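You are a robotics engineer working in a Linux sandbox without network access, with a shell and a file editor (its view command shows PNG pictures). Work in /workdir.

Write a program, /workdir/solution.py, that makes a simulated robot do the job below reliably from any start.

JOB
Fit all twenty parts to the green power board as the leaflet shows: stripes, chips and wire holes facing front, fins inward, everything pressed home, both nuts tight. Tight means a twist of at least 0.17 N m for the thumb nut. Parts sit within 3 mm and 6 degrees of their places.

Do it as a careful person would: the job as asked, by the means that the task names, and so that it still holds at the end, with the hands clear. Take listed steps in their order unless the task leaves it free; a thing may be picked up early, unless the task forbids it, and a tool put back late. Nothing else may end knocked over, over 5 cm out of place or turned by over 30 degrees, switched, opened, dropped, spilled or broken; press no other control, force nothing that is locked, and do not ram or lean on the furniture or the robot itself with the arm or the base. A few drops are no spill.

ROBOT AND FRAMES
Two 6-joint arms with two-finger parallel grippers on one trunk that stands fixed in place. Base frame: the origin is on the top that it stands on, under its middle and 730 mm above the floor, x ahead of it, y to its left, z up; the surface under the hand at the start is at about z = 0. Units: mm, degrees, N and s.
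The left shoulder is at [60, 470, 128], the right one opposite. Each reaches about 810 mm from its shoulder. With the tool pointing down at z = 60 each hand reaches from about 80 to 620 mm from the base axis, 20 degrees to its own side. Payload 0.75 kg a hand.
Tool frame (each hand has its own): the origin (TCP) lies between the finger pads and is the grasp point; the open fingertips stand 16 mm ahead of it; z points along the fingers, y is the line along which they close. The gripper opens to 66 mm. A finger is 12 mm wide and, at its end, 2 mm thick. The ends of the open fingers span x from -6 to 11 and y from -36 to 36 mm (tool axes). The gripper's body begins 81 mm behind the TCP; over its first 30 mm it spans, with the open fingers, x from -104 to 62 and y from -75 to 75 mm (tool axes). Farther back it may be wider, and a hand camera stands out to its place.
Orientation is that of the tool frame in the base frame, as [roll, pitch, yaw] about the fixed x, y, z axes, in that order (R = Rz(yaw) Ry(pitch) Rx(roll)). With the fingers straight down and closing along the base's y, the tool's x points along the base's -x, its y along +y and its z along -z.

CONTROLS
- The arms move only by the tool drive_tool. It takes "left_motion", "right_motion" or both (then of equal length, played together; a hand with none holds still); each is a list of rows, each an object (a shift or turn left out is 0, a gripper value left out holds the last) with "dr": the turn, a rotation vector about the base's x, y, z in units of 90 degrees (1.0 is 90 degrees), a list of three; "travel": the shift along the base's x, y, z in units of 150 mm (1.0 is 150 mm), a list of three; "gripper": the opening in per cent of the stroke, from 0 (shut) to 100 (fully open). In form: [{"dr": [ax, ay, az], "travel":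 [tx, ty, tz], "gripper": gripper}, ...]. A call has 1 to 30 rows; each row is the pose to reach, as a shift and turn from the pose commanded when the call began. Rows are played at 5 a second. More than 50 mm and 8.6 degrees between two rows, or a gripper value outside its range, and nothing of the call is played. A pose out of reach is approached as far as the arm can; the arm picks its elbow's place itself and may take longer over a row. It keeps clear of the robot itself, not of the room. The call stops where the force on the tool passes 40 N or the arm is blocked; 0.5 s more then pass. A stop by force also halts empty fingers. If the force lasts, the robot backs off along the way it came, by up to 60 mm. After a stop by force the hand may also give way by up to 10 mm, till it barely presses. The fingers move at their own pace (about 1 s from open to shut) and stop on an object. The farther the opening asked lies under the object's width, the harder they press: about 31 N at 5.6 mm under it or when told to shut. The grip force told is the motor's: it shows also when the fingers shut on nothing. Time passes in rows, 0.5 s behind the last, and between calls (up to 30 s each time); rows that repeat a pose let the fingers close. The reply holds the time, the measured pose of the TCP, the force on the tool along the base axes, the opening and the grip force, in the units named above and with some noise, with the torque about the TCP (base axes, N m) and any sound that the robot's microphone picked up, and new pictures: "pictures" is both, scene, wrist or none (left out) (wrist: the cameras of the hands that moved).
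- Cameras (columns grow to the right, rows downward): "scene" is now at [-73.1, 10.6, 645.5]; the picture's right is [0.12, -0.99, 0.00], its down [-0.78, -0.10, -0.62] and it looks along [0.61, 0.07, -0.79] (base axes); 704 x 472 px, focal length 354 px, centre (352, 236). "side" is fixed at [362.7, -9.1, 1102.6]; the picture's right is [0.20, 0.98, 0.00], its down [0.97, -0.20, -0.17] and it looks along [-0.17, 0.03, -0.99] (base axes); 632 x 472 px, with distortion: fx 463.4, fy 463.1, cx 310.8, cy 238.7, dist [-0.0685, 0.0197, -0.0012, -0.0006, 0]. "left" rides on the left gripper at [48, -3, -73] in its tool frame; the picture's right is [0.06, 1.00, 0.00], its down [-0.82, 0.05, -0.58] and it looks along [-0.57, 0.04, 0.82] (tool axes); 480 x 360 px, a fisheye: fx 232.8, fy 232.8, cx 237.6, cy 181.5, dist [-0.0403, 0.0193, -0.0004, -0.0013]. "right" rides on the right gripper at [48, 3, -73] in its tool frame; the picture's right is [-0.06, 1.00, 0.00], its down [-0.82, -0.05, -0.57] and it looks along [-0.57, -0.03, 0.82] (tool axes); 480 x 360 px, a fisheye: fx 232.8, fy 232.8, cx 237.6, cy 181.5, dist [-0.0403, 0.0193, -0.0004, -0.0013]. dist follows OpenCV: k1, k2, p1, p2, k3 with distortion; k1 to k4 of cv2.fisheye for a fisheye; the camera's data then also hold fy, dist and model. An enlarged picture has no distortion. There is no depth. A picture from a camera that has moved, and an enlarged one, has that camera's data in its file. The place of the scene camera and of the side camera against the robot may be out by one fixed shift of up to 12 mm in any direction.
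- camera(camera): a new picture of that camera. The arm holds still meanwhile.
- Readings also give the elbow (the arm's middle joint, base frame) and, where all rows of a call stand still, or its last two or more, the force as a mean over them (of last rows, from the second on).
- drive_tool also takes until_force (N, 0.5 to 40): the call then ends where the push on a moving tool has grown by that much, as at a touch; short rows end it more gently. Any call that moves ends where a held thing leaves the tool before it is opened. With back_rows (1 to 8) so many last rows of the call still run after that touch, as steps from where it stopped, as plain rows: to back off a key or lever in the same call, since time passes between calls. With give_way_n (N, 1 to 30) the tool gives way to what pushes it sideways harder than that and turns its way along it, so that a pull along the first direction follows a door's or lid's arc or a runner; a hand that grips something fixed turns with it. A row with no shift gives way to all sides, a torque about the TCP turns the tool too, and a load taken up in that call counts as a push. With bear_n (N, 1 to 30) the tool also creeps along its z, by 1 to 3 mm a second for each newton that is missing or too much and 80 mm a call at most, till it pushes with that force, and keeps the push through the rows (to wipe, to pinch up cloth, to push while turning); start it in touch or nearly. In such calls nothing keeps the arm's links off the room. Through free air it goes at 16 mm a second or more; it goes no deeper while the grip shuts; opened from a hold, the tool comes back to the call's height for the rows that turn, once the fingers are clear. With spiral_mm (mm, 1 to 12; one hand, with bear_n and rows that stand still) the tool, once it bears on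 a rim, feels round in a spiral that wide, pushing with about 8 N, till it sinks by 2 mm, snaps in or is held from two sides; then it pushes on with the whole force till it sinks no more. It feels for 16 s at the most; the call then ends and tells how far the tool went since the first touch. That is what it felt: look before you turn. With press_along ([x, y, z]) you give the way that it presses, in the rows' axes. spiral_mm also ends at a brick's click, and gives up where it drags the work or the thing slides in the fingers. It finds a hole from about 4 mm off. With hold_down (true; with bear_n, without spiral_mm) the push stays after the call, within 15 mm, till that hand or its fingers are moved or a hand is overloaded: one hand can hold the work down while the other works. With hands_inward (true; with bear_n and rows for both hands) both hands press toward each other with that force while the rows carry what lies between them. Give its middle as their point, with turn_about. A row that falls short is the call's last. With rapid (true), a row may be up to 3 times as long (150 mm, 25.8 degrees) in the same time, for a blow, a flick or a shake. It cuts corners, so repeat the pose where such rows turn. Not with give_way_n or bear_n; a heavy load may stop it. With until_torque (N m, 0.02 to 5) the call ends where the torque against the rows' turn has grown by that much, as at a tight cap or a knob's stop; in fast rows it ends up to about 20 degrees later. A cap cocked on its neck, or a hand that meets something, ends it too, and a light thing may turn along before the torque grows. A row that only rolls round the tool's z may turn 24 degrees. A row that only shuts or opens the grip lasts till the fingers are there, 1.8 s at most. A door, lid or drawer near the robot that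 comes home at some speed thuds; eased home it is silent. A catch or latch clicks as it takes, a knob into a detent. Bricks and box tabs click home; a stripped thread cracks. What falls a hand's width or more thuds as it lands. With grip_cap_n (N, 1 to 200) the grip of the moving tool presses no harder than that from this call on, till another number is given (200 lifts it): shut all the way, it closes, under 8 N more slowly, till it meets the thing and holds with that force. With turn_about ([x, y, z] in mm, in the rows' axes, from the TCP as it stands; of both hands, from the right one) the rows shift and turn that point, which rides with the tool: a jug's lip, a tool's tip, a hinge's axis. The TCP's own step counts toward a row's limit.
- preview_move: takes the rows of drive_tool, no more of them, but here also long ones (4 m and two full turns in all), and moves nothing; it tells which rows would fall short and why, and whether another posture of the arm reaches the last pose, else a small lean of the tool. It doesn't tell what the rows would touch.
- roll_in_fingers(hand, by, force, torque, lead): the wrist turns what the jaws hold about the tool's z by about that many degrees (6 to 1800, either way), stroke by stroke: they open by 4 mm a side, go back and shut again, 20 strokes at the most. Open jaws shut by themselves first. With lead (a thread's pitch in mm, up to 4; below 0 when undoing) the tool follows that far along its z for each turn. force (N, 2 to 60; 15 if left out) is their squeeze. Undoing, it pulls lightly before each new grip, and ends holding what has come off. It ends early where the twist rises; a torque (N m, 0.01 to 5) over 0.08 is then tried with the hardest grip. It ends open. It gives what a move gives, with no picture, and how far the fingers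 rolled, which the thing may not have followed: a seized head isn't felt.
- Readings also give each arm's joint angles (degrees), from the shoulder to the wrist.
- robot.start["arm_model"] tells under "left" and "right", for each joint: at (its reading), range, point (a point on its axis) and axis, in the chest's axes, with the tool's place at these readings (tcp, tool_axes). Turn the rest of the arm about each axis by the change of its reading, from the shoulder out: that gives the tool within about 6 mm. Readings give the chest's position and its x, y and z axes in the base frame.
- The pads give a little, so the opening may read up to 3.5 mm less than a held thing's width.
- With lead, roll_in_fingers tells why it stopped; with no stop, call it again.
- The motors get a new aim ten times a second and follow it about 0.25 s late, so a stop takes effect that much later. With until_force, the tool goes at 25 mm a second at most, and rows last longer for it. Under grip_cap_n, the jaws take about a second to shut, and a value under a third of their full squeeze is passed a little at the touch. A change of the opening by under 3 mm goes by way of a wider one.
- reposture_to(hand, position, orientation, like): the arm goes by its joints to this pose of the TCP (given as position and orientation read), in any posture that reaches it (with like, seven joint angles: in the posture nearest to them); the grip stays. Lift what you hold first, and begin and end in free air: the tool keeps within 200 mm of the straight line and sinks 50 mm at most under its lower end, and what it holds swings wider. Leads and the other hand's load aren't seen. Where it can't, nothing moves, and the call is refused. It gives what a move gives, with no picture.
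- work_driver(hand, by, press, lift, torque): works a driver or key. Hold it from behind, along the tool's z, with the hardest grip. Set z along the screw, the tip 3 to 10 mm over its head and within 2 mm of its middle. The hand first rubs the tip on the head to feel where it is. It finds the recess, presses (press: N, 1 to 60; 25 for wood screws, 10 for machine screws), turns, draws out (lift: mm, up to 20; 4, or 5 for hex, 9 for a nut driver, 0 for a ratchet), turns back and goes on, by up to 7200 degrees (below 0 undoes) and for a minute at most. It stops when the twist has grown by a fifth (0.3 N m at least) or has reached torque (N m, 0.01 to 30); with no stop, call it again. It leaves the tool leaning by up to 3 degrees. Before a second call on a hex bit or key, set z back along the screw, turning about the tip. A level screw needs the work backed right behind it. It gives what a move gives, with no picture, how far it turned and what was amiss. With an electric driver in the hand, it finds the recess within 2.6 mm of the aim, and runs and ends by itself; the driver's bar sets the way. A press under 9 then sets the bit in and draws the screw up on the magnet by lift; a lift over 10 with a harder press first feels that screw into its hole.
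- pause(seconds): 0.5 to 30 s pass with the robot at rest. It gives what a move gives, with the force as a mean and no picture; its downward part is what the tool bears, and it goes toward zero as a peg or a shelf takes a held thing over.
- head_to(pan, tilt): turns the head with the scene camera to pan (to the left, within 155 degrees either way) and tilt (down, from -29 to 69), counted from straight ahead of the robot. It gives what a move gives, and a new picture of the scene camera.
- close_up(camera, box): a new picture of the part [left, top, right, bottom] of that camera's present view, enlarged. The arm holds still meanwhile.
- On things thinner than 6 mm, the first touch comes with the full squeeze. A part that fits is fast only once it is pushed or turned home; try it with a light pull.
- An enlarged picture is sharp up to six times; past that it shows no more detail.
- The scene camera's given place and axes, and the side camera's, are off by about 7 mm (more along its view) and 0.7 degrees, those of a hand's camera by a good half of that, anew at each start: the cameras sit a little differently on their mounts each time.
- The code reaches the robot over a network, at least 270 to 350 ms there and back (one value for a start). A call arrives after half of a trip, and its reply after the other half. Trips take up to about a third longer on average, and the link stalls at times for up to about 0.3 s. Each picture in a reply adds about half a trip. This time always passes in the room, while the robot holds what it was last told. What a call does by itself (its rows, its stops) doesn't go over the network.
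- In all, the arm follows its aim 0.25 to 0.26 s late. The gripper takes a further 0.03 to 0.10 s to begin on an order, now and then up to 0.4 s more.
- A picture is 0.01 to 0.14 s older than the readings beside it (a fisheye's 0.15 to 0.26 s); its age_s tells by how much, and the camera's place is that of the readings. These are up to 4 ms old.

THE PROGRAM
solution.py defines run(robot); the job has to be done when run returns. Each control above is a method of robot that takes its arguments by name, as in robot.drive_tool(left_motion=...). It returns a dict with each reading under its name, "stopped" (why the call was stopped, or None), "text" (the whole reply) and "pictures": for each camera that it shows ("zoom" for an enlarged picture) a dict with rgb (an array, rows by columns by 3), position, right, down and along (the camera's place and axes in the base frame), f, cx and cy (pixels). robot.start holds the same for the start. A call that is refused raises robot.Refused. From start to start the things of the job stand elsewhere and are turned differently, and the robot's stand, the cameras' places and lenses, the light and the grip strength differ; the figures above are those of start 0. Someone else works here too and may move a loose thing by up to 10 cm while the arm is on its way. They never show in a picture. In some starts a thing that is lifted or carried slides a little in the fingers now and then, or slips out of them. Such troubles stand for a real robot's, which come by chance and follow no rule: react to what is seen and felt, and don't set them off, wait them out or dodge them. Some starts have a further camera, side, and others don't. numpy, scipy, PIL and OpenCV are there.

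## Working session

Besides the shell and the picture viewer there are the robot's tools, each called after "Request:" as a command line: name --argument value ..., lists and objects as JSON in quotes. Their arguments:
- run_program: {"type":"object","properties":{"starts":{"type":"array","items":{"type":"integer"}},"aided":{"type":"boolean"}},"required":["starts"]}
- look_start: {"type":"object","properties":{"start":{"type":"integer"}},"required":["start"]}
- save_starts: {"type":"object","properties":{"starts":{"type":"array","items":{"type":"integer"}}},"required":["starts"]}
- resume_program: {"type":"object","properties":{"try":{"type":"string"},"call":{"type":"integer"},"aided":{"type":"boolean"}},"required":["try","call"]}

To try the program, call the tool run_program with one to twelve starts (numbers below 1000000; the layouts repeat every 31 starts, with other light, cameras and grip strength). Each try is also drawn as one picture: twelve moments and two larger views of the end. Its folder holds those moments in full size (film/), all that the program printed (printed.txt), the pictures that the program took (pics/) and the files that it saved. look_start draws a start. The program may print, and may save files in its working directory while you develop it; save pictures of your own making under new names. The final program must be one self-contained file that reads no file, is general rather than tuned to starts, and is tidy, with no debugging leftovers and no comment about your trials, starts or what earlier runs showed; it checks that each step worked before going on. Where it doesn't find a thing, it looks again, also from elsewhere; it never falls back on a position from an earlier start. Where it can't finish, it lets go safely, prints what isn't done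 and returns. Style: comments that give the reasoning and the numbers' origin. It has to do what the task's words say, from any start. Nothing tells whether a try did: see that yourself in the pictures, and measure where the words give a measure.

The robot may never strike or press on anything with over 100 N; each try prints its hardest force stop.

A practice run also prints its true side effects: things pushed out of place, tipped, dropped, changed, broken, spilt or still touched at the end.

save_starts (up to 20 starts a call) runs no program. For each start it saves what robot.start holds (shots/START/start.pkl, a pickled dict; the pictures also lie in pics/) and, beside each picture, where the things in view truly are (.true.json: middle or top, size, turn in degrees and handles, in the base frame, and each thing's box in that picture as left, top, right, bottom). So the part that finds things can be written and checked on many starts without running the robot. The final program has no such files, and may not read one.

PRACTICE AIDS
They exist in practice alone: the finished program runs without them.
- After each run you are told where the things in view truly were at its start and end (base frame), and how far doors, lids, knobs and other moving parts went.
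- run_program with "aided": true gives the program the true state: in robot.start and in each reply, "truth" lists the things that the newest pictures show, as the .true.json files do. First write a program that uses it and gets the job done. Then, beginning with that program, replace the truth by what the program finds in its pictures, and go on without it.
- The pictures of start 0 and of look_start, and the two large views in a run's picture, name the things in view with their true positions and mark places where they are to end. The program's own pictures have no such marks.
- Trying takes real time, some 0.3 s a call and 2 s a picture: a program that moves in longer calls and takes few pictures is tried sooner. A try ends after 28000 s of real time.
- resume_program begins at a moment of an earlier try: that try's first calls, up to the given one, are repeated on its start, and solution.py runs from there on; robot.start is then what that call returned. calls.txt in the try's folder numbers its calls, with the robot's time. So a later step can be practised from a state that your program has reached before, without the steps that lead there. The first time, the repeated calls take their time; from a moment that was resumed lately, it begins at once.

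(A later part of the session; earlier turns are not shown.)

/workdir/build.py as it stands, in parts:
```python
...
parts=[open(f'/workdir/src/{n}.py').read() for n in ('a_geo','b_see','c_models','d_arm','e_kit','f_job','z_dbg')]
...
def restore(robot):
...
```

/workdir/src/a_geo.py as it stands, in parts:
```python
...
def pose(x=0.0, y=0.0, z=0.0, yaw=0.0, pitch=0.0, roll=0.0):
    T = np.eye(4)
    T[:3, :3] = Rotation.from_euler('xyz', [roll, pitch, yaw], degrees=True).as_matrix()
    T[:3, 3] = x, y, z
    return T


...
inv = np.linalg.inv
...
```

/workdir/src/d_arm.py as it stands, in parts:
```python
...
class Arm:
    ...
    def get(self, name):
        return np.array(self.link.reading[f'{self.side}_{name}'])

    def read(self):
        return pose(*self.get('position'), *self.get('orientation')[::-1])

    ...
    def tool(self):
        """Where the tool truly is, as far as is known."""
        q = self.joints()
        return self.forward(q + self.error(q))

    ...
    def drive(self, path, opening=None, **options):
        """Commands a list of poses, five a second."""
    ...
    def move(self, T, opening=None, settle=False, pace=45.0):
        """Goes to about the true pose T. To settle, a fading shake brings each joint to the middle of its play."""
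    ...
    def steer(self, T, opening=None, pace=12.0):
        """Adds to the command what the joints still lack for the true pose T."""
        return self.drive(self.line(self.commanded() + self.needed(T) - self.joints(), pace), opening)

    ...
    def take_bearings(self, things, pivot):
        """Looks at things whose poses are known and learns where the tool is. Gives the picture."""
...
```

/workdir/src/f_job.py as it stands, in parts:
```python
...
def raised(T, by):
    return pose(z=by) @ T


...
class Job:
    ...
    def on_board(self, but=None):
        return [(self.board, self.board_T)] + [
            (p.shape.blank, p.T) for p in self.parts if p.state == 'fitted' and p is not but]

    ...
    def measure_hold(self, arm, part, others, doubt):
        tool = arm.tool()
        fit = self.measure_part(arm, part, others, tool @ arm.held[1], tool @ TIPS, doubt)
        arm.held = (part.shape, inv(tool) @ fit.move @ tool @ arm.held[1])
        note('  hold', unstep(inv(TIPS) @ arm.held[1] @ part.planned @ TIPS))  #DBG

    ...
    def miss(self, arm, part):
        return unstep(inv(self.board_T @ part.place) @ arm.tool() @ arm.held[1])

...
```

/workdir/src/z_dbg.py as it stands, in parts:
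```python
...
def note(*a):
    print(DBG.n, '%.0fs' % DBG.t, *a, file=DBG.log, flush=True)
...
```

```bash
cd /workdir && cat src/d_arm.py
```

```text
# ------------------------------------------------------------------------------------------------
# One arm. Its readings lie up to 25 mm and 7 degrees from the truth, but steadily so: the hand's
# camera measures the difference, and it is kept as an error of the joint angles.
# ------------------------------------------------------------------------------------------------

JOINTS = [0, 1, 3, 4, 5, 6]                    # the third of the seven readings never moves
DOWN = pose(yaw=180, roll=180)                 # fingers down, closing along y, camera in front
TIPS = pose(2.5, 0, 16)                        # the middle between the fingertips, in the tool frame
FULL_OPENING = 66.0
WIDE = (80, 10, 400, 330)                      # the part of a hand's picture that looks past the fingers
# Friction lets each joint rest anywhere within about this angle of its aim. The signs are those
# with which the joints' shaking moves the hand least.
STICKING = np.array([0.27, 0.7, -0.5, 0.35, 0.45, 0.35])
# The joints' springs in N mm per square degree, so that force x (mm per degree) / this is degrees.
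STIFFNESS = np.array([13.0, 80.0, 70.0, 3.2, 11.0, 3.2])


class Link:
    """The robot, with its newest readings."""

    def __init__(self, robot):
        self.robot, self.reading = robot, robot.start

    def call(self, name, **arguments):
        reply = getattr(self.robot, name)(**arguments)
        if 'left_position' in reply:
            self.reading = reply
        dbg_call(name, arguments, reply)  #DBG
        return reply

    def close_up(self, camera, pixels, size, least):
        """An enlarged picture that holds the pixels, at least `least` wide."""
        middle = (pixels.min(0) + pixels.max(0)) / 2
        half = np.minimum(np.maximum(np.ptp(pixels, axis=0), least), size) / 2
        middle = np.clip(middle, half, size - half)
        frame = [int(round(v)) for v in np.r_[middle - half, middle + half]]
        return self.call('close_up', camera=camera, box=frame)['pictures']['zoom']


@functools.lru_cache(maxsize=64)
def fingers(opening):
    return Shape(finger_pair(opening))


@functools.lru_cache(maxsize=64)
def hand_skin(opening):
    wedges, knuckles, shanks = (finger_pair(opening)[k::3] for k in range(3))
    return np.vstack([skin(wedges, 10), skin(knuckles, 1), skin(shanks, 3), skin(gripper_body(), 6)])


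def blend(samples, q):
    """A smooth blend of (joint angles, value) samples that passes through the last one."""
    if not samples:
        return np.zeros(6)
    seen, values = (np.array(v) for v in zip(*samples[-60:]))

    def likeness(a, b, width):
        return np.exp(-0.5 * (((a[:, None] - b) / (width * np.array([1, 1, 1, 1, 1, 2]))) ** 2).sum(2))

    weights = np.linalg.solve(4 + likeness(seen, seen, 45) + 0.1 * np.eye(len(seen)), values)
    here, last = (4 + likeness(np.array([q, seen[-1]]), seen, 45)) @ weights
    return here + (values[-1] - last) * likeness(q[None], seen[-1:], 25)[0, 0]


class Arm:
    def __init__(self, link, side):
        self.link, self.side = link, side
        start = link.reading
        model, chest = start['arm_model'][side], np.array(start['chest position'])
        self.rest, self.limits = np.array(model['at'])[JOINTS], np.array(model['range'])[JOINTS]
        self.points, self.axes = np.array(model['point'])[JOINTS] + chest, np.array(model['axis'])[JOINTS]
        self.axes /= norm(self.axes, axis=1)[:, None]
        self.rest_tool = pose(*(np.array(model['tcp']) + chest))
        self.rest_tool[:3, :3] = Rotation.from_matrix(np.array(model['tool_axes']).T).as_matrix()
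        self.lens = {k: v for k, v in start['pictures'][side].items() if k != 'rgb'}
        self.lens_size = np.array(start['pictures'][side]['rgb'].shape[1::-1])
        self.mount = inv(self.read()) @ camera_pose(self.lens)
        self.fixes = []           # (joint angles as read, their error) of each look
        self.sags = []            # (joint angles as read, how far they lay from the command) at rest
        self.command = pose(*self.get('position') + (0, 0, 3)) @ DOWN    # as far as the rows tell
        self.held = None          # (shape, pose in the tool frame) of what the fingers hold

    # Kinematics

    def forward(self, q, jacobian=False):
        T, axes, points = np.eye(4), [], []
        for axis, point, angle in zip(self.axes, self.points, q - self.rest):
            axes.append(T[:3, :3] @ axis)
            points.append(apply(T, point))
            turn = step(np.r_[point, axis * angle])
            turn[:3, 3] -= turn[:3, :3] @ point
            T = T @ turn
        T = T @ self.rest_tool
        if jacobian:
            return T, np.r_[np.radians(np.cross(axes, T[:3, 3] - points)).T, np.transpose(axes)]
        return T

    def solve(self, T, q=None):
        """Joint angles for a pose, from a guess or in the usual posture; None if there are none."""
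        if q is None:
            heading = np.degrees(np.arctan2(*(T[1::-1, 3] - self.points[0, 1::-1])))
            sense = np.sign(self.axes[0, 2])
            q = np.array([sense * heading, 10, 90, 0, 70, sense * wrap(heading - yaw_of(T @ DOWN))])
        for _ in range(40):
            now, jacobian = self.forward(q, True)
            miss = np.r_[T[:3, 3] - now[:3, 3], unstep(T @ inv(now))[3:]]
            if norm(miss) < 1e-3:
                return np.r_[q[:5], wrap(q[5])]
            change = np.linalg.solve(jacobian, miss)
            q = q + change * min(1, 15 / np.abs(change).max())
        return None

    def get(self, name):
        return np.array(self.link.reading[f'{self.side}_{name}'])

    def read(self):
        return pose(*self.get('position'), *self.get('orientation')[::-1])

    def joints(self):
        q = self.get('joint angles')[JOINTS]
        exact = self.solve(self.read(), q)
        return q if exact is None else exact

    def error(self, q):
        return blend(self.fixes, q)

    def tool(self):
        """Where the tool truly is, as far as is known."""
        q = self.joints()
        return self.forward(q + self.error(q))

    def aim(self, T):
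        """The joint readings at which the tool truly has the pose T; None if it's out of reach."""
        true = self.solve(T)
        if true is None:
            return None
        q = true - self.error(true - self.error(true))
        inside = (q > self.limits[:, 0] + 2) & (q < self.limits[:, 1] - 2)
        return q if inside.all() else None

    # Moves

    def rows(self, path):
        return [{'travel': ((T[:3, 3] - self.command[:3, 3]) / 150).tolist(),
                 'dr': (unstep(T @ inv(self.command))[3:] / 90).tolist()} for T in path]

    def drive(self, path, opening=None, **options):
        """Commands a list of poses, five a second."""
        for first in range(0, len(path), 20):
            rows = self.rows(path[first:first + 20])
            if opening is not None:
                rows[0]['gripper'] = float(np.clip(100 * opening / FULL_OPENING, 0, 100))
            reply = self.link.call('drive_tool', **{self.side + '_motion': rows}, **options)
            self.command = path[first + len(rows) - 1]
            if reply['stopped'] or 'bear_n' in options or any('out of reach' in key for key in reply):
                self.lose_track()
                break
        return reply

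    def lose_track(self):
        """After a stop the robot holds the pose that it has got to."""
        self.command = self.read()

    def commanded(self):
        q = self.solve(self.command, self.joints())
        return self.joints() if q is None else q

    def line(self, q1, pace):
        """Poses on a straight way from the last command to the one with the joint angles q1."""
        here, goal, q0 = self.command, self.forward(q1), self.commanded()
        # The hand turns as its joints would, which keeps the wrist from winding past its stop.
        turns = [self.forward(q0 + s * (q1 - q0)) for s in np.linspace(0, 1, 9)]
        angle = 8 * max(norm(unstep(b @ inv(a))[3:]) for a, b in zip(turns, turns[1:]))
        count = int(np.ceil(1.3 * max(norm(goal[:3, 3] - here[:3, 3]) / pace, angle / 8, 0.1)))
        path = []
        for t in np.arange(1, count + 1) / count:
            s = 0.5 * t + 0.5 * t * t * (3 - 2 * t)
            path.append(self.forward(q0 + s * (q1 - q0)))
            path[-1][:3, 3] = here[:3, 3] + s * (goal[:3, 3] - here[:3, 3])
        return path

    def needed(self, T):
        q = self.aim(T)
        if q is None:
            raise Trouble('out of reach')
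        return q

    def clears_itself(self, T):
        """Whether the hand can come down on T without meeting the arm's own base."""
        outward = np.r_[T[:2, 3] - self.points[0, :2], 0]
        if norm(outward) > 280:
            return True
        # The command may lie some millimetres lower and nearer than the pose that it brings about.
        joints = [self.aim(pose(*(shift - 5 * outward / norm(outward))) @ T) for shift in ((0, 0, 105), (0, 0, 50), (0, 0, -6))]
        if any(q is None for q in joints):
            return False
        path = self.line(joints[0], 45)[::4] + [self.forward(q) for q in joints]
        reply = self.link.call('preview_move', **{self.side + '_motion': self.rows(path)})
        return not any('fall short' in key for key in reply)

    def move(self, T, opening=None, settle=False, pace=45.0):
        """Goes to about the true pose T. To settle, a fading shake brings each joint to the middle of its play."""
        q = self.needed(T)
        q = q - blend(self.sags, q)
        path = self.line(q, pace)
        if settle:
            path += [self.forward(q + STICKING * size * (-1) ** k) for k, size in enumerate(np.linspace(3, 0.8, 8))]
        reply = self.drive(path + [self.forward(q)], opening)
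        if settle and not reply['stopped']:
            self.sags.append((self.joints(), self.joints() - q))
            note('  sag', self.sags[-1][1], 'miss', unstep(inv(T @ DOWN) @ self.tool() @ DOWN))  #DBG
        return reply

    def steer(self, T, opening=None, pace=12.0):
        """Adds to the command what the joints still lack for the true pose T."""
        return self.drive(self.line(self.commanded() + self.needed(T) - self.joints(), pace), opening)

    def yielding(self, force, point):
        """How far the joints give, in degrees, when the hand presses down on a point with a force."""
        tool, jacobian = self.forward(self.joints(), True)
        arm = apply(tool, point) - tool[:3, 3]
        sinking = -(jacobian[2] + np.radians(np.cross(jacobian[3:].T, arm)[:, 2]))
        return force * sinking / STIFFNESS

    def grip(self, opening, **options):
        return self.drive([self.command], opening, **options)

    # Looks

    def view(self, points=None):
        """A picture of the hand's camera: a wide one, or an enlarged one of points in the tool frame."""
        if points is None:
            pixels = np.reshape(WIDE, (2, 2))
        else:
            p = apply(inv(self.mount), points)
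            radius = np.hypot(p[:, 0], p[:, 1])[:, None] + 1e-9
            pixels = self.lens['f'] * p[:, :2] / radius * np.arctan2(radius, p[:, 2:]) + (self.lens['cx'], self.lens['cy'])
            pixels = np.clip(np.vstack([pixels - 12, pixels + 12]), WIDE[:2], WIDE[2:])
        picture = self.link.close_up(self.side, pixels, self.lens_size, 80)
        return View(picture, self.tool() @ self.mount)

    def carried(self, tool):
        """The fingers and what they hold, for the tool at a given pose."""
        things = [(fingers(round(float(self.get('opening')))), tool)]
        return things + ([(self.held[0], tool @ self.held[1])] if self.held else [])

    def measure_mount(self):
        """The camera sits some millimetres off its stated place; the fingertips show by how much."""
        view = self.view(apply(TIPS, [(x, y, z) for x in (-15, 15) for y in (-40, 40) for z in (0, -30)]))
        view.T = self.mount
        tips = Shape(finger_pair(float(self.get('opening'))))
        fit = Fit([view], [(tips, np.eye(4))], [], self.mount, [4, 4, 5, 0.15, 0.15, 0.3])
        dbg_fit('mount', fit, view)  #DBG
        if fit.quality > 0.6:
            self.mount = inv(fit.move) @ self.mount
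        return fit.quality > 0.6

    def take_bearings(self, things, pivot):
        """Looks at things whose poses are known and learns where the tool is. Gives the picture."""
        view, q = self.view(), self.joints()
        cover = self.carried(view.T @ inv(self.mount))
        near = self.fixes and np.abs(q - self.fixes[-1][0]).max() < 15
        doubts = [[1.5, 1.5, 2, 0.7, 0.7, 0.7]] if near else []
        fit, move = None, np.eye(4)
        for doubt in doubts + ([[4, 4, 4, 1.5, 1.5, 1.5]] if self.fixes else []):
            fit = Fit([view], things, cover, pivot, doubt)
            if fit.quality > 0.65:
                break
        if not fit or fit.quality <= 0.65:
            for _, rough in find(view, things, pivot, 45, range(-9, 10, 3), 1.8, cover=cover)[:3]:
                other = Fit([view], [(shape, rough @ T) for shape, T in things], cover, rough @ pivot, [3, 3, 9, 3, 3, 2.5])
                if not fit or other.quality > fit.quality:
                    fit, move = other, rough
                if fit.quality > 0.65:
                    break
        dbg_fit('bearings', fit, view, unstep(inv(pivot) @ fit.move @ move @ pivot))  #DBG
        if fit.quality < 0.5 or fit.count < 60:
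            return None
        view.T = inv(fit.move @ move) @ view.T
        true = self.solve(view.T @ inv(self.mount), q)
        if true is None:
            return None
        self.fixes.append((q, wrap(true - q)))
        return view
```

```bash
cd /workdir && cat src/f_job.py src/z_dbg.py exp/e5.py build.py
```

```text
# ------------------------------------------------------------------------------------------------
# The job. All poses are in one world frame: the base frame as the head's camera sees it, levelled
# on the board.
# ------------------------------------------------------------------------------------------------

CLEAR = 108.0              # height at which things cross the table; the highest part ends at 90


def raised(T, by):
    return pose(z=by) @ T


def corners(shape, T, margin=0.0):
    low, high = shape.points.min(0) - margin, shape.points.max(0) + margin
    return apply(T, list(itertools.product(*zip(low, high))))


class Job:
    def __init__(self, robot):
        self.link = Link(robot)
        self.arms = {side: Arm(self.link, side) for side in ('left', 'right')}
        self.parts = kit()
        self.board, self.board_T = Shape(board()), None
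        self.mats = {'left': Shape(mat(125, 122.5)), 'right': Shape(mat(100, 110))}
        self.mat_T = {}
        self.head = self.eye = None

    def dump(self):  #DBG
        return dict(arms={s: {k: v for k, v in a.__dict__.items() if k not in ('link', 'held')} for s, a in self.arms.items()}, held={s: a.held and ([p.shape for p in self.parts].index(a.held[0]), a.held[1]) for s, a in self.arms.items()}, parts=[(p.T, p.state) for p in self.parts], rest={k: getattr(self, k) for k in ('board_T', 'mat_T', 'head', 'eye')}, n=DBG.n)  #DBG

    # What stands where

    def on_mat(self, side, but=None):
        return [(self.mats[side], self.mat_T[side])] + [
            (p.shape, p.T) for p in self.parts if p.side == side and p.state == 'loose' and p is not but]

    def on_board(self, but=None):
        return [(self.board, self.board_T)] + [
            (p.shape.blank, p.T) for p in self.parts if p.state == 'fitted' and p is not but]

    def head_view(self, points):
        """An enlarged picture of the head's camera that holds the points."""
        p = apply(inv(self.eye), points)
        pixels = self.head['f'] * p[:, :2] / p[:, 2:] + (self.head['cx'], self.head['cy'])
        return View(self.link.close_up('scene', pixels, self.head['size'], self.head['size'] / 6), self.eye)

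    def park(self, arm):
        """Up and outward, where the arm hides neither the board nor a mat from the head."""
        self.rise(arm)
        arm.move(pose(350, 500 if arm.side == 'left' else -500, 280) @ DOWN, opening=40)

    def survey(self):
        for arm in self.arms.values():
            self.park(arm)
            if not arm.measure_mount():
                raise Trouble('fingers not seen')
        picture = self.link.call('head_to', pan=0, tilt=56)['pictures']['scene']
        self.head = {k: picture[k] for k in ('f', 'cx', 'cy')} | {'size': np.array(picture['rgb'].shape[1::-1])}
        self.eye = camera_pose(picture)

        T = self.search([(self.board, np.eye(4))], pose(340, 40, BOARD_HEIGHT), 110, range(-12, 13, 4), [3, 3, 10, 1, 1, 2])
        # The head's camera errs mostly along its view, and the board is level at a known height.
        ray = T[:3, 3] - self.eye[:3, 3]
        self.board_T = pose(*(T[:3, 3] + ray * (BOARD_HEIGHT - T[2, 3]) / ray[2]), yaw_of(T))
        self.eye = self.board_T @ inv(T) @ self.eye
        for side, y in (('left', 385), ('right', -290)):
            packed = [p for p in self.parts if p.side == side]
            things = [(self.mats[side], np.eye(4))] + [(p.shape, p.rest) for p in packed]
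            T = self.search(things, pose(330, y, MAT_HEIGHT), 140, range(-48, 49, 4), [3, 3, 0.5, 0.1, 0.1, 3])
            self.mat_T[side] = pose(*T[:2, 3], MAT_HEIGHT, yaw_of(T))
            for part in packed:
                part.T = self.mat_T[side] @ part.rest
        note('board', unstep(self.board_T), {k: unstep(v) for k, v in self.mat_T.items()})  #DBG

    def search(self, things, about, reach, yaws, doubt):
        """The pose of a group of things that stands within `reach` of the pose `about`."""
        def placed(T):
            return [(shape, T @ own) for shape, own in things]

        view = self.head_view(corners(things[0][0], about, reach) * (1, 1, 0))
        for _, move in find(view, placed(about), about, reach, yaws, 3.0)[:3]:
            T = move @ about
            close = self.head_view(np.vstack([corners(shape, own, 8) for shape, own in placed(T)]))
            fit = Fit([close], placed(T), [], T, doubt)
            dbg_fit('search', fit, close)  #DBG
            if fit.quality > 0.55:
                return fit.move @ T
        raise Trouble('not found')

    # Getting about

    def lowest(self, arm, tool):
        return min(corners(shape, T)[:, 2].min() if k else (T @ TIPS)[2, 3] - 4
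                   for k, (shape, T) in enumerate(arm.carried(tool)))

    def rise(self, arm, height=CLEAR):
        tool = arm.tool()
        short = height - self.lowest(arm, tool)
        if short > 8:
            arm.steer(raised(tool, short + 4), pace=25)

    def travel(self, arm, T, opening=None, height=CLEAR, **options):
        """Up, across and down to T."""
        self.rise(arm, height)
        short = height - self.lowest(arm, T)
        if short > 8:
            arm.move(raised(T, short), opening)
            return arm.move(T, pace=25, **options)
        return arm.move(T, opening, **options)

    def first_bearings(self, arm):
        """Looks at the board and at the mat from high enough for any error of the readings."""
        for things, T in ((self.on_board(), self.board_T @ pose(-40, 60 if arm.side == 'left' else -60)),
                          (self.on_mat(arm.side), self.mat_T[arm.side])):
            arm.move(pose(*(T[:3, 3] + (-40, 0, 160))) @ DOWN, opening=FULL_OPENING, settle=True)
            if not arm.take_bearings(things, T):
                raise Trouble('no bearings')

    # Measuring parts

    def measure_part(self, arm, part, others, T, pivot, doubt, view=None):
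        """Fits a part, thought to be at T, in the given picture of the hand's camera or in a close one."""
        tool = arm.tool()
        view = view or arm.view(apply(inv(tool), corners(part.shape, T, 4)))
        fit = Fit([view], [(part.shape, T)], others + arm.carried(tool)[:1], pivot, doubt)
        dbg_fit('part', fit, view)  #DBG
        return fit

    def measure_hold(self, arm, part, others, doubt):
        tool = arm.tool()
        fit = self.measure_part(arm, part, others, tool @ arm.held[1], tool @ TIPS, doubt)
        arm.held = (part.shape, inv(tool) @ fit.move @ tool @ arm.held[1])
        note('  hold', unstep(inv(TIPS) @ arm.held[1] @ part.planned @ TIPS))  #DBG

    # Choosing a grip

    def grips(self, part):
        """The grips that suit a part both where it stands and at its place, the best first."""
        arm, place, found = self.arms[part.side], self.board_T @ part.place, []
        around = [(part.T, 14, self.on_mat(part.side, part)), (place, 8, self.on_board(part))]
        for rank, (turn, width) in enumerate(part.widths.items()):
            for half, lean in itertools.product((0, 180), (0,) if 'nut' in part.name else (0, 8, 15, 22, 30, -8, -15)):
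                grip = part.grip(turn + half, lean)
                joints = [arm.aim(raised(T, h) @ grip) for T in (part.T, place) for h in (0, CLEAR + 8 - T[2, 3])]
                if any(q is None for q in joints):
                    continue
                room = min(gap(apply(T @ grip, hand_skin(round(width + play))), things) for T, play, things in around)
                # A nearly straight elbow makes the hand hard to steer; a lean tips the part when pressing.
                elbow, wrist = min(joints[0][2], joints[2][2]), max(abs(q[5]) for q in joints)
                cost = (1.5 * rank + 0.1 * abs(lean) + 2 * max(0, 5 - room) + 0.25 * max(0, 50 - elbow)
                        + 0.02 * max(0, wrist - 90))
                if room > 0 and wrist < 168:
                    found.append((cost, grip, width, (turn + half, lean, round(room, 1), round(elbow))))
        return sorted(found, key=lambda f: f[0])

    def choose_grip(self, part):
        arm = self.arms[part.side]
        for _, grip, width, tag in self.grips(part):
            if arm.clears_itself(part.T @ grip):
                note('GRIP', part.name, tag)  #DBG
                return grip, width
        raise Trouble('no grip reaches it')

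    # Fine moves

    def descend(self, arm, goal, frame, floor, tolerance):
        """Brings `frame`, a pose in the tool frame, down to the height `floor` over `goal`.

        The joints stick, so each step adds most of the remaining miss to the command. Going down all
        the while keeps the joints on one side of their play.
        """
        for _ in range(14):
            miss = unstep(inv(goal) @ arm.tool() @ frame)
            note('    miss', miss)  #DBG
            above, aside = miss[2] - floor, norm(miss[:2])
            if aside < tolerance and -2.5 < above < 1.0 and norm(miss[3:]) < 1.5:
                return True
            drop = above if abs(above) < 3 or above < 0 else max(3, 0.75 * above)
            left = miss * (0.15, 0.15, 1, 0.4, 0.4, 0.3) - (0, 0, drop, 0, 0, 0)
            arm.steer(goal @ step(left) @ inv(frame))
        return False

    def pick(self, part):
        arm = self.arms[part.side]
        grip, width = self.choose_grip(part)
        part.planned = grip  #DBG
        over = part.top - part.height
        self.travel(arm, raised(part.T @ grip, over + 24), min(width + 14, FULL_OPENING), settle=True)
        view = arm.take_bearings(self.on_mat(part.side), pose(*part.T[:3, 3]))
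        if not view:
            raise Trouble('no bearings')
        fit = self.measure_part(arm, part, self.on_mat(part.side, part), part.T, part.T, [1.5, 1.5, 0.3, 0.2, 0.2, 2], view)
        part.T = fit.move @ part.T
        goal = pose(*(part.T @ grip @ TIPS)[:3, 3])
        frame = inv(part.T @ grip) @ goal
        self.descend(arm, goal, frame, min(over + 4, 9), 2.5)
        arm.take_bearings(self.on_mat(part.side), pose(*part.T[:3, 3]))
        self.descend(arm, goal, frame, 0, 1.0)
        arm.grip(0)
        off = unstep(inv(part.T @ grip @ TIPS) @ arm.tool() @ TIPS) * (1, 0, 1, 0, 1, 0)
        arm.held, part.state = (part.shape, inv(grip @ TIPS @ step(off) @ inv(TIPS))), 'held'
        note('  shut', off, 'width', width, arm.get('opening'))  #DBG
        arm.steer(raised(arm.tool(), 25), pace=8)

    def bring(self, part):
        arm, place = self.arms[part.side], self.board_T @ part.place
        pivot = pose(*place[:2, 3], BOARD_HEIGHT)
        self.travel(arm, raised(place, part.travel + 24) @ inv(arm.held[1]), settle=True)
        arm.take_bearings(self.on_board(), pivot)
        self.measure_hold(arm, part, self.on_board(), [1.5, 0.8, 1.5, 1.5, 2, 1.5])
        self.descend(arm, place, arm.held[1], part.travel + 7, 1.5)
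        arm.take_bearings(self.on_board(), pivot)
        self.measure_hold(arm, part, self.on_board(), [0.7, 0.5, 0.7, 1, 1, 1])

    def miss(self, arm, part):
        return unstep(inv(self.board_T @ part.place) @ arm.tool() @ arm.held[1])

    def enter(self, part):
        """Lets the part find its holes under a light touch."""
        arm, place = self.arms[part.side], self.board_T @ part.place
        self.descend(arm, place, arm.held[1], part.travel + 2.5, 0.5)
        lag, radius = 0.0, 1.5
        miss = self.miss(arm, part)
        for _ in range(14):
            if miss[2] < part.travel - 2.5:
                return True
            drop = float(np.clip(7 - lag, 0, 3))
            arm.steer(place @ step(miss * (0.3, 0.3, 1, 0.7, 0.7, 0.5) - (0, 0, drop, 0, 0, 0)) @ inv(arm.held[1]))
            if not drop:
                radius += 0.7
                arm.drive([pose(*(radius * np.array([np.cos(a), np.sin(a)]))) @ arm.command for a in np.arange(8) * np.pi / 4] + [arm.command])
            before, miss = miss, self.miss(arm, part)
            lag = max(0, lag + drop - (before[2] - miss[2]))
            note('    enter', miss, 'lag %.1f' % lag, arm.get('force'))  #DBG
        return False

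    def press(self, arm, force, point):
        base = arm.commanded()
        give = arm.yielding(force, point)
        arm.drive([arm.forward(base + s * give) for s in (0.25, 0.5, 0.75, 1, 1, 1)])
        return base

    def seat(self, part):
        arm, place = self.arms[part.side], self.board_T @ part.place
        lag, miss = 0.0, self.miss(arm, part)
        while miss[2] > 1 and lag < 4:
            drop = min(miss[2], 5)
            arm.steer(place @ step(miss * (0.7, 0.7, 1, 0.7, 0.7, 1) - (0, 0, drop, 0, 0, 0)) @ inv(arm.held[1]))
            before, miss = miss, self.miss(arm, part)
            lag = max(0, lag + drop - (before[2] - miss[2]))
            note('    seat', miss, 'lag %.1f' % lag, arm.get('force'))  #DBG
        self.press(arm, part.push, arm.held[1][:3, 3])
        note('    pressed', self.miss(arm, part), arm.get('mean force'))  #DBG

    def let_go(self, part):
        arm = self.arms[part.side]
        arm.move(arm.tool(), pace=6)
        note('    eased', self.miss(arm, part), arm.get('force'))  #DBG
        arm.grip(arm.get('opening') + 9)
        arm.held, part.T, part.state = None, self.board_T @ part.place, 'fitted'
        arm.steer(raised(arm.tool(), part.top - part.height + 12), pace=10)

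    def inspect(self, part):
        arm, place = self.arms[part.side], self.board_T @ part.place
        arm.take_bearings(self.on_board(), pose(*place[:2, 3], BOARD_HEIGHT))
        fit = self.measure_part(arm, part, self.on_board(part), place, place, [1, 1, 2, 2, 2, 2])
        note('RESULT', part.name, 'q%.2f' % fit.quality, fit.step)  #DBG
import pickle as _pk, time as _tm
from PIL import Image as _Im, ImageDraw as _Dr
np.set_printoptions(precision=2, suppress=True, linewidth=200)
class DBG:
    data = []; n = 0; pics = 0; t = 0.0; save = True; log = open('log.txt', 'w')
def note(*a):
    print(DBG.n, '%.0fs' % DBG.t, *a, file=DBG.log, flush=True)
def dbg_call(name, kw, r):
    DBG.n += 1; DBG.t = r.get('time_s', DBG.t)
    if name in ('close_up', 'camera', 'head_to', 'preview_move'): return
    h = kw.get('hand') or ('left' if 'left_motion' in kw else 'right')
    opts = {k: v for k, v in kw.items() if not k.endswith('_motion')}
    note('  ', name[:5], h[0], len(kw.get(h + '_motion', [])), opts or '', r[h + '_position'], 'F', r[h + '_force'], 'o', r[h + '_opening'], r[h + '_gripper_force'], r['stopped'] or '', *[f'{k}={v}' for k, v in r.items() if not k.startswith(('left_', 'right_', 'chest', 'head', 'text', 'time_s', 'stopped', 'pictures')) and 'joints allow' not in k], *([r[h + '_mean force']] if h + '_mean force' in r and 'bear_n' in kw else []))
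def dbg_fit(tag, fit, view, extra=''):
    note('  fit', tag, 'q%.2f' % fit.quality, fit.count, fit.step, extra if len(extra) else '', '+-', fit.error)
    if DBG.save:
        _pk.dump(dict(T=view.T, f=view.f, centre=view.centre, traces=[(t.pixels.astype(np.float32)) for t in getattr(fit, 'traces', [])], borne=getattr(fit, 'borne', None), rgb=cv2.imencode('.jpg', view.raw[..., ::-1], [1, 93])[1]), open(f'f{DBG.n:04d}_{tag}.pkl', 'wb'))
def dbg_state(tag, obj):
    link = obj.link; robot = link.robot; link.robot = None; pics = link.reading.get('pictures'); rd = link.reading
    link.reading = {k: v for k, v in rd.items() if k != 'pictures'}
    try: _pk.dump(obj.dump(), open(f's{DBG.n:04d}_{tag}.state', 'wb'))
    finally: link.robot = robot; link.reading = rd
IDS = {(386, 355): 0, (288, 387): 1, (282, 310): 2, (288, 304): 3, (327, 318): 4, (336, 382): 5, (301, 290): 6, (281, 311): 7, (311, 281): 8, (306, 285): 9, (326, 477): 10, (300, 292): 11}
def start_id(robot):
    p = robot.start['left_position']; k = min(IDS, key=lambda k: abs(k[0] - p[0]) + abs(k[1] - p[1])); return IDS[k]
def run(robot):
    todo = {1: [0, 1, 4, 5], 3: [6, 7, 18, 19], 5: [2, 3, 14, 15], 7: [8, 9, 10, 11, 12]}[start_id(robot)]
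    job = Job(robot)
    job.survey()
    job.first_bearings(job.arms[job.parts[todo[0]].side])
    for k in todo:
        part = job.parts[k]; arm = job.arms[part.side]
        dbg_state(f'before{k}', job)
        job.pick(part)
        job.bring(part)
        dbg_state(f'over{k}', job)
        if k == 12:
            return
        if not job.enter(part):
            note('NOT ENTERED'); job.measure_hold(arm, part, job.on_board(), [1, .5, 1, 1, 2, 1]); return
        job.seat(part)
        arm.take_bearings(job.on_board(), pose(*(job.board_T @ part.place)[:2, 3], 22)); job.measure_hold(arm, part, job.on_board(), [1, .5, 1, 1, 2, 1]); note('    seen', job.miss(arm, part))
        arm.move(arm.tool(), pace=6); note('    eased', job.miss(arm, part), arm.get('force'))
        job.press(arm, -7, arm.held[1][:3, 3]); note('    pulled', job.miss(arm, part), arm.get('mean force'))
        job.seat(part)
        job.let_go(part)
        job.inspect(part)
"""build.py [main file] [state file]: writes solution.py (dev build keeps #DBG lines)."""
import sys, re, json, pickle, base64, zlib, os
PV=json.load(open('/workdir/dev/params.json'))
def bake(s):
    def f(m):
        v=PV.get(m.group(1),float(m.group(2))); v=round(v,2); return str(int(v)) if v==int(v) else str(v)
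    return re.sub(r"P\('([\w.]+)', (-?[\d.]+)\)",f,s)
main=sys.argv[1]
parts=[open(f'/workdir/src/{n}.py').read() for n in ('a_geo','b_see','c_models','d_arm','e_kit','f_job','z_dbg')]
s=bake('\n\n'.join(parts))
if len(sys.argv)>2:
    s+='''

def restore(robot):
    import base64, zlib
    d = _pk.loads(zlib.decompress(base64.b64decode(%r)))
    job = Job.__new__(Job); job.link = Link(robot); job.parts = kit(); job.board = Shape(board())
    job.mats = {'left': Shape(mat(125, 122.5)), 'right': Shape(mat(100, 110))}
    job.__dict__.update(d['rest']); job.arms = {}; DBG.n = d['n']
    for p, st in zip(job.parts, d['parts']): p.T, p.state = st[:2]
    for side, v in d['arms'].items():
        a = job.arms[side] = Arm.__new__(Arm); a.__dict__.update(v); a.link = job.link
        h = d['held'][side]; a.held = h and (job.parts[h[0]].shape, h[1])
    return job
''' % base64.b64encode(zlib.compress(open(sys.argv[2],'rb').read())).decode()
s+='\n\n'+open(main).read()
open('/workdir/solution.py','w').write(s)
compile(s,'solution.py','exec')
```

```bash
cd /workdir && ls dev exp tmp runs | head -150; cat dev/lg.sh; cat dev/show.py; tail -c 900 dev/params.json
```

```text
dev:
an1.py
an2.py
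an3.py
f_board.py
f_board2.py
f_board3.py
f_fing.py
f_mat.py
f_mat2.py
f_mat3.py
ids.txt
kin0.py
layout.py
lg.sh
lib.py
params.json
plot.py
reach.py
show.py
vis0.py
x_base.py
x_leaf.py

exp:
e1.py
e2.py
e3.py
e4.py
e5.py

runs:
002_start1
003_start1
004_start1
005_start1
006_start1
006_start2
007_start1
007_start10
007_start2
007_start3
007_start5
007_start7
008_start10
008_start2
008_start5
009_start1
009_start2
010_start1
010_start2
010_start3
011_start1
011_start3
012_start1
013_start1
013_start3
013_start5
013_start7

tmp:
TB1.pkl
a.png
b.png
bviews.pkl
c.png
fin.pkl
m.png
m1.png
m2.png
mviews.pkl
scenes0.png
scenes1.png
t1.py
t2.py
t3.py
t4.py
t5.py
w1.pkl
wviews.pkl
#!/bin/bash
# lg.sh run from to [grep -v pattern]
awk -v a=${2:-0} -v b=${3:-99999} '$1>=a && $1<=b' /workdir/runs/$1/log.txt | grep -v "${4:-  drive }" | sed -E 's/ \+- \[.*//; s/\[ +/[/g; s/ +\]/]/g; s/  +/ /g; s/([0-9]\.[0-9])[0-9]/\1/g; s/\. / /g; s/\.\]/]/g; s/ q0\.([0-9]) / q.\1 /' | cut -c1-${W:-150}
import sys,pickle,cv2,numpy as np,os
from PIL import Image,ImageDraw
def im(f,scale=1,gamma=.7,marks=True):
    d=pickle.load(open(f,'rb'));rgb=cv2.imdecode(d['rgb'],1)[...,::-1]
    I=Image.fromarray((255*(rgb/255)**gamma).astype(np.uint8)).resize((int(rgb.shape[1]*scale),int(rgb.shape[0]*scale)),Image.BICUBIC);D=ImageDraw.Draw(I)
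    if marks and d['traces'] and d['borne'] is not None:
        for p,k in zip(np.vstack(d['traces'])*scale,d['borne']): D.rectangle([p[0]-.9,p[1]-.9,p[0]+.3,p[1]+.3],fill=(0,255,255) if k else (255,0,0))
    if rgb.shape[0]==rgb.shape[1]: I=I.rotate(180)
    ImageDraw.Draw(I).text((2,2),os.path.basename(f)[:-4],fill=(255,255,0));return I
if __name__=='__main__':
    import glob
    from lib import sheet
    run=sys.argv[1];sc=float(sys.argv[2])
    sheet([im(f,sc,marks=not os.environ.get('RAW')) for n in sys.argv[3:] for f in sorted(glob.glob(f'/workdir/runs/{run}/f{int(n):04d}_*.pkl'))[-1:]],width=int(os.environ.get('W',1500)))
.0,
"post.y0": 30.0,
"post.y1": 90.0,
"red.c0": -4.864,
"red.c1": 10.841,
"red.cz0": 17.301,
"red.cz1": 25.48,
"red.h": 36.314,
"red.y": 19.823,
"relay.b": 1.0,
"relay.h": 22.0,
"relay.x": 10.0,
"relay.y": 15.0,
"s.h": 10.0,
"s.hx": 5.0,
"s.wx": 3.7,
"s.wy": 4.5,
"sT.b": 1.0,
"sT.bb": 0.6,
"sT.bh": 4.925,
"sT.bx": 12.45,
"sT.by": 10.732,
"sT.c0": 8.815,
"sT.c1": 19.851,
"sT.cb": 2.466,
"sT.cx": 11.736,
"sT.cy": 8.937,
"sT.h": 25.074,
"sT.tx": 3.752,
"sT.ty": 13.533,
"sT.x": 6.084,
"sT.y": 13.706,
"sT.z": 4.981,
"sb.hy": 26.0,
"sb.x": -14.0,
"sb.y": -100.0,
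"sr.hy": 20.0,
"sr.x": -47.0,
"sr.y": -94.0,
"st.h": 10.0,
"st.hx": 7.5,
"st.hy": 13.0,
"st.wx": 3.2,
"st.wy": 3.2,
"st.x": -80.0,
"st.y": -118.0,
"term.b": 0.8,
"term.h": 16.0,
"term.p": 7.618,
"term.sr": 2.378,
"term.sx": -0.014,
"term.sz": 0.1,
"term.wh": 3.079,
"term.ww": 2.289,
"term.wz": 6.987,
"term.x": 7.015,
"term.y": 12.016
}
```

View /workdir/start0/pics/000_scene.png

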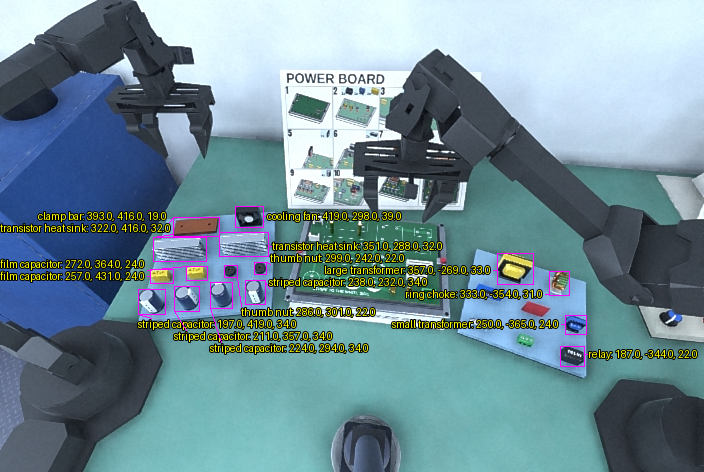

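```bash
cd /workdir && grep -l "bear_n" runs/*/log.txt runs/*/printed.txt 2>/dev/null; grep -h "bear_n" runs/*/log.txt | cut -c1-260 | head -20; ls runs/013_start1/*.state runs/013_start7/*.state runs/013_start5/*.state; ls runs/013_start1 | grep -v "^f0" | head -30
```

```text
runs/009_start1/log.txt
runs/009_start2/log.txt
41 69s    drive r 10 {'bear_n': 12, 'press_along': [0, 0, -1]} [395.8, -37.3, 45.3] F [2.4, 3.3, 15.4] o 28.9 33.1  right joints allow a turn about the tool's z of=[120.0, -220.0]
44 73s    drive r 10 {'bear_n': 25, 'press_along': [0, 0, -1]} [397.6, -34.9, 45.0] F [0.2, -0.1, 26.2] o 28.9 33.1  right joints allow a turn about the tool's z of=[120.0, -220.0]
41 66s    drive r 10 {'bear_n': 12, 'press_along': [0, 0, -1]} [341.8, -87.3, 38.5] F [-1.9, -3.8, 15.6] o 0.0 24.5  right joints allow a turn about the tool's z of=[120.0, -220.0]
44 70s    drive r 10 {'bear_n': 25, 'press_along': [0, 0, -1]} [341.7, -87.4, 38.5] F [-5.3, -7.3, 27.7] o 0.0 24.7  right joints allow a turn about the tool's z of=[120.0, -220.0]
runs/013_start1/s0016_before0.state
runs/013_start1/s0037_over0.state
runs/013_start1/s0053_before1.state
runs/013_start1/s0076_over1.state
runs/013_start1/s0093_before4.state
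runs/013_start1/s0117_over4.state
runs/013_start5/s0016_before2.state
runs/013_start5/s0039_over2.state
runs/013_start5/s0060_before3.state
runs/013_start5/s0083_over3.state
runs/013_start5/s0103_before14.state
runs/013_start5/s0126_over14.state
runs/013_start5/s0168_before15.state
runs/013_start5/s0194_over15.state
runs/013_start7/s0016_before8.state
runs/013_start7/s0037_over8.state
runs/013_start7/s0059_before9.state
runs/013_start7/s0083_over9.state
runs/013_start7/s0115_before10.state
runs/013_start7/s0139_over10.state
runs/013_start7/s0165_before11.state
runs/013_start7/s0186_over11.state
runs/013_start7/s0210_before12.state
runs/013_start7/s0232_over12.state
calls.txt
film
film.png
log.txt
pics
printed.txt
s0016_before0.state
s0037_over0.state
s0053_before1.state
s0076_over1.state
s0093_before4.state
s0117_over4.state
solution.py
```

```bash
cd /workdir && dev/lg.sh 013_start1 100 160 | head -70
```

```text
100 153s miss [-1.0 -0.6 9.0 0.0 0.0 0.0]
101 153s fit bearings q.8 555 [0.6 0.2 0.7 0.1 0.1 0.0] [0.6 0.2 0.7 0.1 0.1 0.0]
101 153s miss [-1.7 -0.9 8.2 -0.0 -0.0 -0.0]
102 155s miss [-0.7 0.0 2.8 -0.1 0.0 0.0]
103 156s miss [0.5 1.0 -0.0 -0.1 -0.1 0.0]
104 157s miss [-0.0 0.7 -0.8 -0.1 -0.0 0.1]
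105 158s shut [0.0 0 1.1 -0 0.1 0] width 24 22.8
109 168s sag [0.0 0.9 0.3 -0.3 -0.1 0.2] miss [0.6 1.3 4.5 0.4 -0.2 0.0]
110 168s fit bearings q.9 469 [1.4 -0.5 -1.1 0.1 -0.4 0.5] [1.4 -0.5 -1.1 0.1 -0.4 0.5]
111 168s fit part q.8 369 [0.4 -0.0 0.6 0.1 0.0 -0.4] 
111 168s hold [0.3 -0.0 -0.5 0.1 -0.1 -0.4]
111 168s miss [-0.7 2.0 37.0 0.1 0.2 -0.1]
112 171s miss [-0.5 1.7 26.1 0.7 -0.0 0.0]
113 172s miss [0.6 0.8 21.5 0.3 -0.2 0.0]
114 173s miss [0.4 0.2 16.2 0.3 -0.2 0.1]
115 174s miss [0.3 -0.2 13.7 0.1 -0.1 -0.2]
116 174s fit bearings q.9 456 [0.9 0.1 0.0 -0.0 0.1 0.0] [0.9 0.1 0.0 -0.0 0.1 0.0]
117 174s fit part q.9 399 [-0.1 -0.0 0.4 -0.0 0.3 0.0] 
117 174s hold [0.2 -0.0 -0.0 0.0 0.2 -0.3]
117 174s miss [-0.5 -0.4 13.1 0.2 0.1 -0.3]
118 177s miss [-1.3 -1.2 9.0 -0.2 0.4 -0.3]
119 178s miss [-0.8 -1.1 8.7 -0.2 0.3 -0.0]
120 179s miss [0.4 -1.4 8.9 -0.3 0.1 -0.0]
121 180s miss [1.0 0.1 10.9 -0.0 -0.0 0.0]
122 181s miss [0.9 0.4 11.0 -0.0 -0.0 0.0]
123 183s miss [0.4 0.8 10.9 -0.0 -0.0 0.0]
124 184s miss [0.1 0.7 10.6 -0.1 -0.0 0.0]
125 185s miss [-0.7 -0.4 8.4 -0.2 0.1 0.1]
126 186s miss [-0.7 -0.7 6.7 -0.1 0.0 0.0]
127 187s miss [-0.9 -1.4 8.6 -0.4 0.2 -0.2]
128 188s miss [-1.1 -1.6 9.2 -0.4 0.3 -0.2]
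129 189s miss [-1.8 -0.9 9.5 -0.3 0.4 0.2]
130 191s miss [-0.8 0.9 10.3 0.0 0.2 0.0]
132 193s enter [1.3 2.4 10.9 0.6 -0.0 -0.0] lag 3.3 [2.7 4.6 0.2]
133 194s enter [2.1 1.2 8.5 0.5 -0.2 0.0] lag 3.9 [1.8 3.1 -0.5]
134 195s enter [2.0 0.0 7.9 0.4 -0.2 0.0] lag 6.3 [4.3 7.1 5.3]
135 196s enter [1.8 -0.0 7.9 0.5 -0.3 0.0] lag 7.0 [5.5 7.4 4.9]
136 198s enter [1.6 -0.2 7.9 0.5 -0.4 -0.0] lag 7.0 [5.6 8 6]
138 201s enter [-0.2 -1.2 7.2 0.0 -0.5 -0.4] lag 6.3 [4.1 6.6 1]
139 202s enter [-0.2 -1.2 7.3 0.0 -0.5 -0.4] lag 7.1 [3.5 2 0]
141 206s enter [-3.9 0.1 7.8 -0.0 0.0 0.2] lag 7.6 [-2.5 -4.2 -0.1]
143 210s enter [-1.5 1.0 8.3 0.1 0.0 0.2] lag 8.1 [-3.7 -6.6 -2.1]
145 214s enter [-0.3 -0.4 8.1 0.0 0.1 0.3] lag 7.9 [-5.8 -7.1 -1.3]
147 218s enter [-0.2 -0.5 7.9 0.0 0.2 -0.0] lag 7.7 [-4.2 -7.1 -1.8]
149 222s enter [-0.1 -0.6 9.0 0.1 -0.0 0.2] lag 8.8 [-3.8 -6.8 -0.9]
151 226s enter [1.2 1.3 10.7 0.4 -0.2 0.2] lag 10.5 [-4.6 -8.3 -0.3]
153 229s enter [1.3 -1.6 10.9 0.2 -0.2 -0.3] lag 10.8 [-4.5 -8.9 -1.3]
153 229s NOT ENTERED
154 229s fit part q.9 390 [-0.1 0.0 -0.2 -0.1 -1.4 0.2] 
154 229s hold [0.0 -0.0 -0.2 -0.0 -1.1 -0.1]
```

```bash
cd /workdir && sed -i "s/    return job\n//" build.py && python - <<'E'
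s=open('/workdir/build.py').read()
s=s.replace("a.held = h and (job.parts[h[0]].shape, h[1])\n","a.held = h and (job.parts[h[0]].shape, h[1])\n        if h: job.parts[h[0]].planned = inv(h[1])\n")
open('/workdir/build.py','w').write(s)
E
cat > exp/e6.py <<'E'
def run(robot):
    job = restore(robot); part = job.parts[4]; arm = job.arms['right']
    place = job.board_T @ part.place
    for off, force, sp in (((0, 0), 15, 3), ((2, 0), 15, 4), ((0, -2.5), 15, 4), ((-2, 2), 10, 5)):
        goal = place @ pose(*off)
        arm.move(raised(goal, 22) @ inv(arm.held[1]), settle=True)
        for z in (16, 12):
            arm.steer(raised(goal, z) @ inv(arm.held[1])); note('at', job.miss(arm, part))
        r = arm.drive([arm.command] * 5, bear_n=force, spiral_mm=sp, press_along=[0, 0, -1])
        note('SPIRAL', off, job.miss(arm, part), r['text'][-400:])
        arm.take_bearings(job.on_board(), pose(*place[:2, 3], 22)); job.measure_hold(arm, part, job.on_board(), [1, .5, 1, 1, 2, 1]); note('    seen', job.miss(arm, part))
        arm.steer(raised(arm.tool(), 12), pace=5); note('up', job.miss(arm, part), arm.get('force'))
        arm.steer(raised(arm.tool(), 12), pace=5); note('up', job.miss(arm, part), arm.get('force'))
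        job.measure_hold(arm, part, job.on_board(), [1, .5, 3, 1, 2, 1])
E
python build.py exp/e6.py runs/013_start1/s0117_over4.state; sed -n 114,120p runs/013_start1/calls.txt | cut -c1-150
```

```text
114 173.2 s drive_tool
115 174.3 s drive_tool
116 174.7 s close_up
117 175.5 s close_up
118 176.9 s drive_tool
119 178.1 s drive_tool
120 179.2 s drive_tool
```

Request:
resume_program --try "013_start1" --call 117

```text
start 1: the program ran to its end; ended at 263 s after 36 calls; force stops 0; side effects: pb plug is still touched; picture: runs/014_start1/film.png
truly, at the start (base frame, mm): transistor heat sink middle [331.0, 484.0, 32.0], turned -89.0 degrees; transistor heat sink middle [333.0, 353.0, 32.0], turned -89.0 degrees; cooling fan middle [402.0, 349.0, 39.0], turned 1.0 degrees; clamp bar middle [401.0, 470.0, 19.0], turned -89.0 degrees; film capacitor middle [270.0, 513.0, 24.0], turned -89.0 degrees; film capacitor middle [271.0, 444.0, 24.0], turned -89.0 degrees; large transformer middle [451.0, -199.0, 33.0], turned -79.0 degrees; small transformer middle [397.0, -332.0, 24.0], turned -79.0 degrees; ring choke middle [467.0, -285.0, 31.0], turned 11.0 degrees; relay middle [332.0, -341.0, 22.0], turned -79.0 degrees; thumb nut middle [272.0, 379.0, 22.0], turned -89.0 degrees; thumb nut middle [273.0, 319.0, 22.0], turned -89.0 degrees; striped capacitor middle [209.0, 513.0, 34.0], turned -89.0 degrees; striped capacitor middle [210.0, 449.0, 34.0], turned 1.0 degrees; striped capacitor middle [211.0, 385.0, 34.0], turned 91.0 degrees; striped capacitor middle [212.0, 322.0, 34.0], turned -89.0 degrees
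truly, at the end (base frame, mm): transistor heat sink middle [331.0, 484.0, 32.0], turned -89.0 degrees; transistor heat sink middle [333.0, 353.0, 32.0], turned -89.0 degrees; cooling fan middle [402.0, 349.0, 39.0], turned 1.0 degrees; clamp bar middle [401.0, 470.0, 19.0], turned -89.0 degrees; film capacitor middle [270.0, 513.0, 24.0], turned -89.0 degrees; film capacitor middle [271.0, 444.0, 24.0], turned -89.0 degrees; large transformer middle [444.0, -204.0, 33.0], turned -80.0 degrees; small transformer middle [348.0, 54.0, 32.0], turned -91.0 degrees; ring choke middle [459.0, -290.0, 31.0], turned 10.0 degrees; relay middle [391.0, -35.0, 36.0], turned -90.0 degrees; thumb nut middle [272.0, 379.0, 22.0], turned -89.0 degrees; thumb nut middle [273.0, 319.0, 22.0], turned -89.0 degrees; striped capacitor middle [209.0, 513.0, 34.0], turned -89.0 degrees; striped capacitor middle [210.0, 449.0, 34.0], turned 1.0 degrees; striped capacitor middle [211.0, 385.0, 34.0], turned 91.0 degrees; striped capacitor middle [212.0, 322.0, 34.0], turned -89.0 degrees
```

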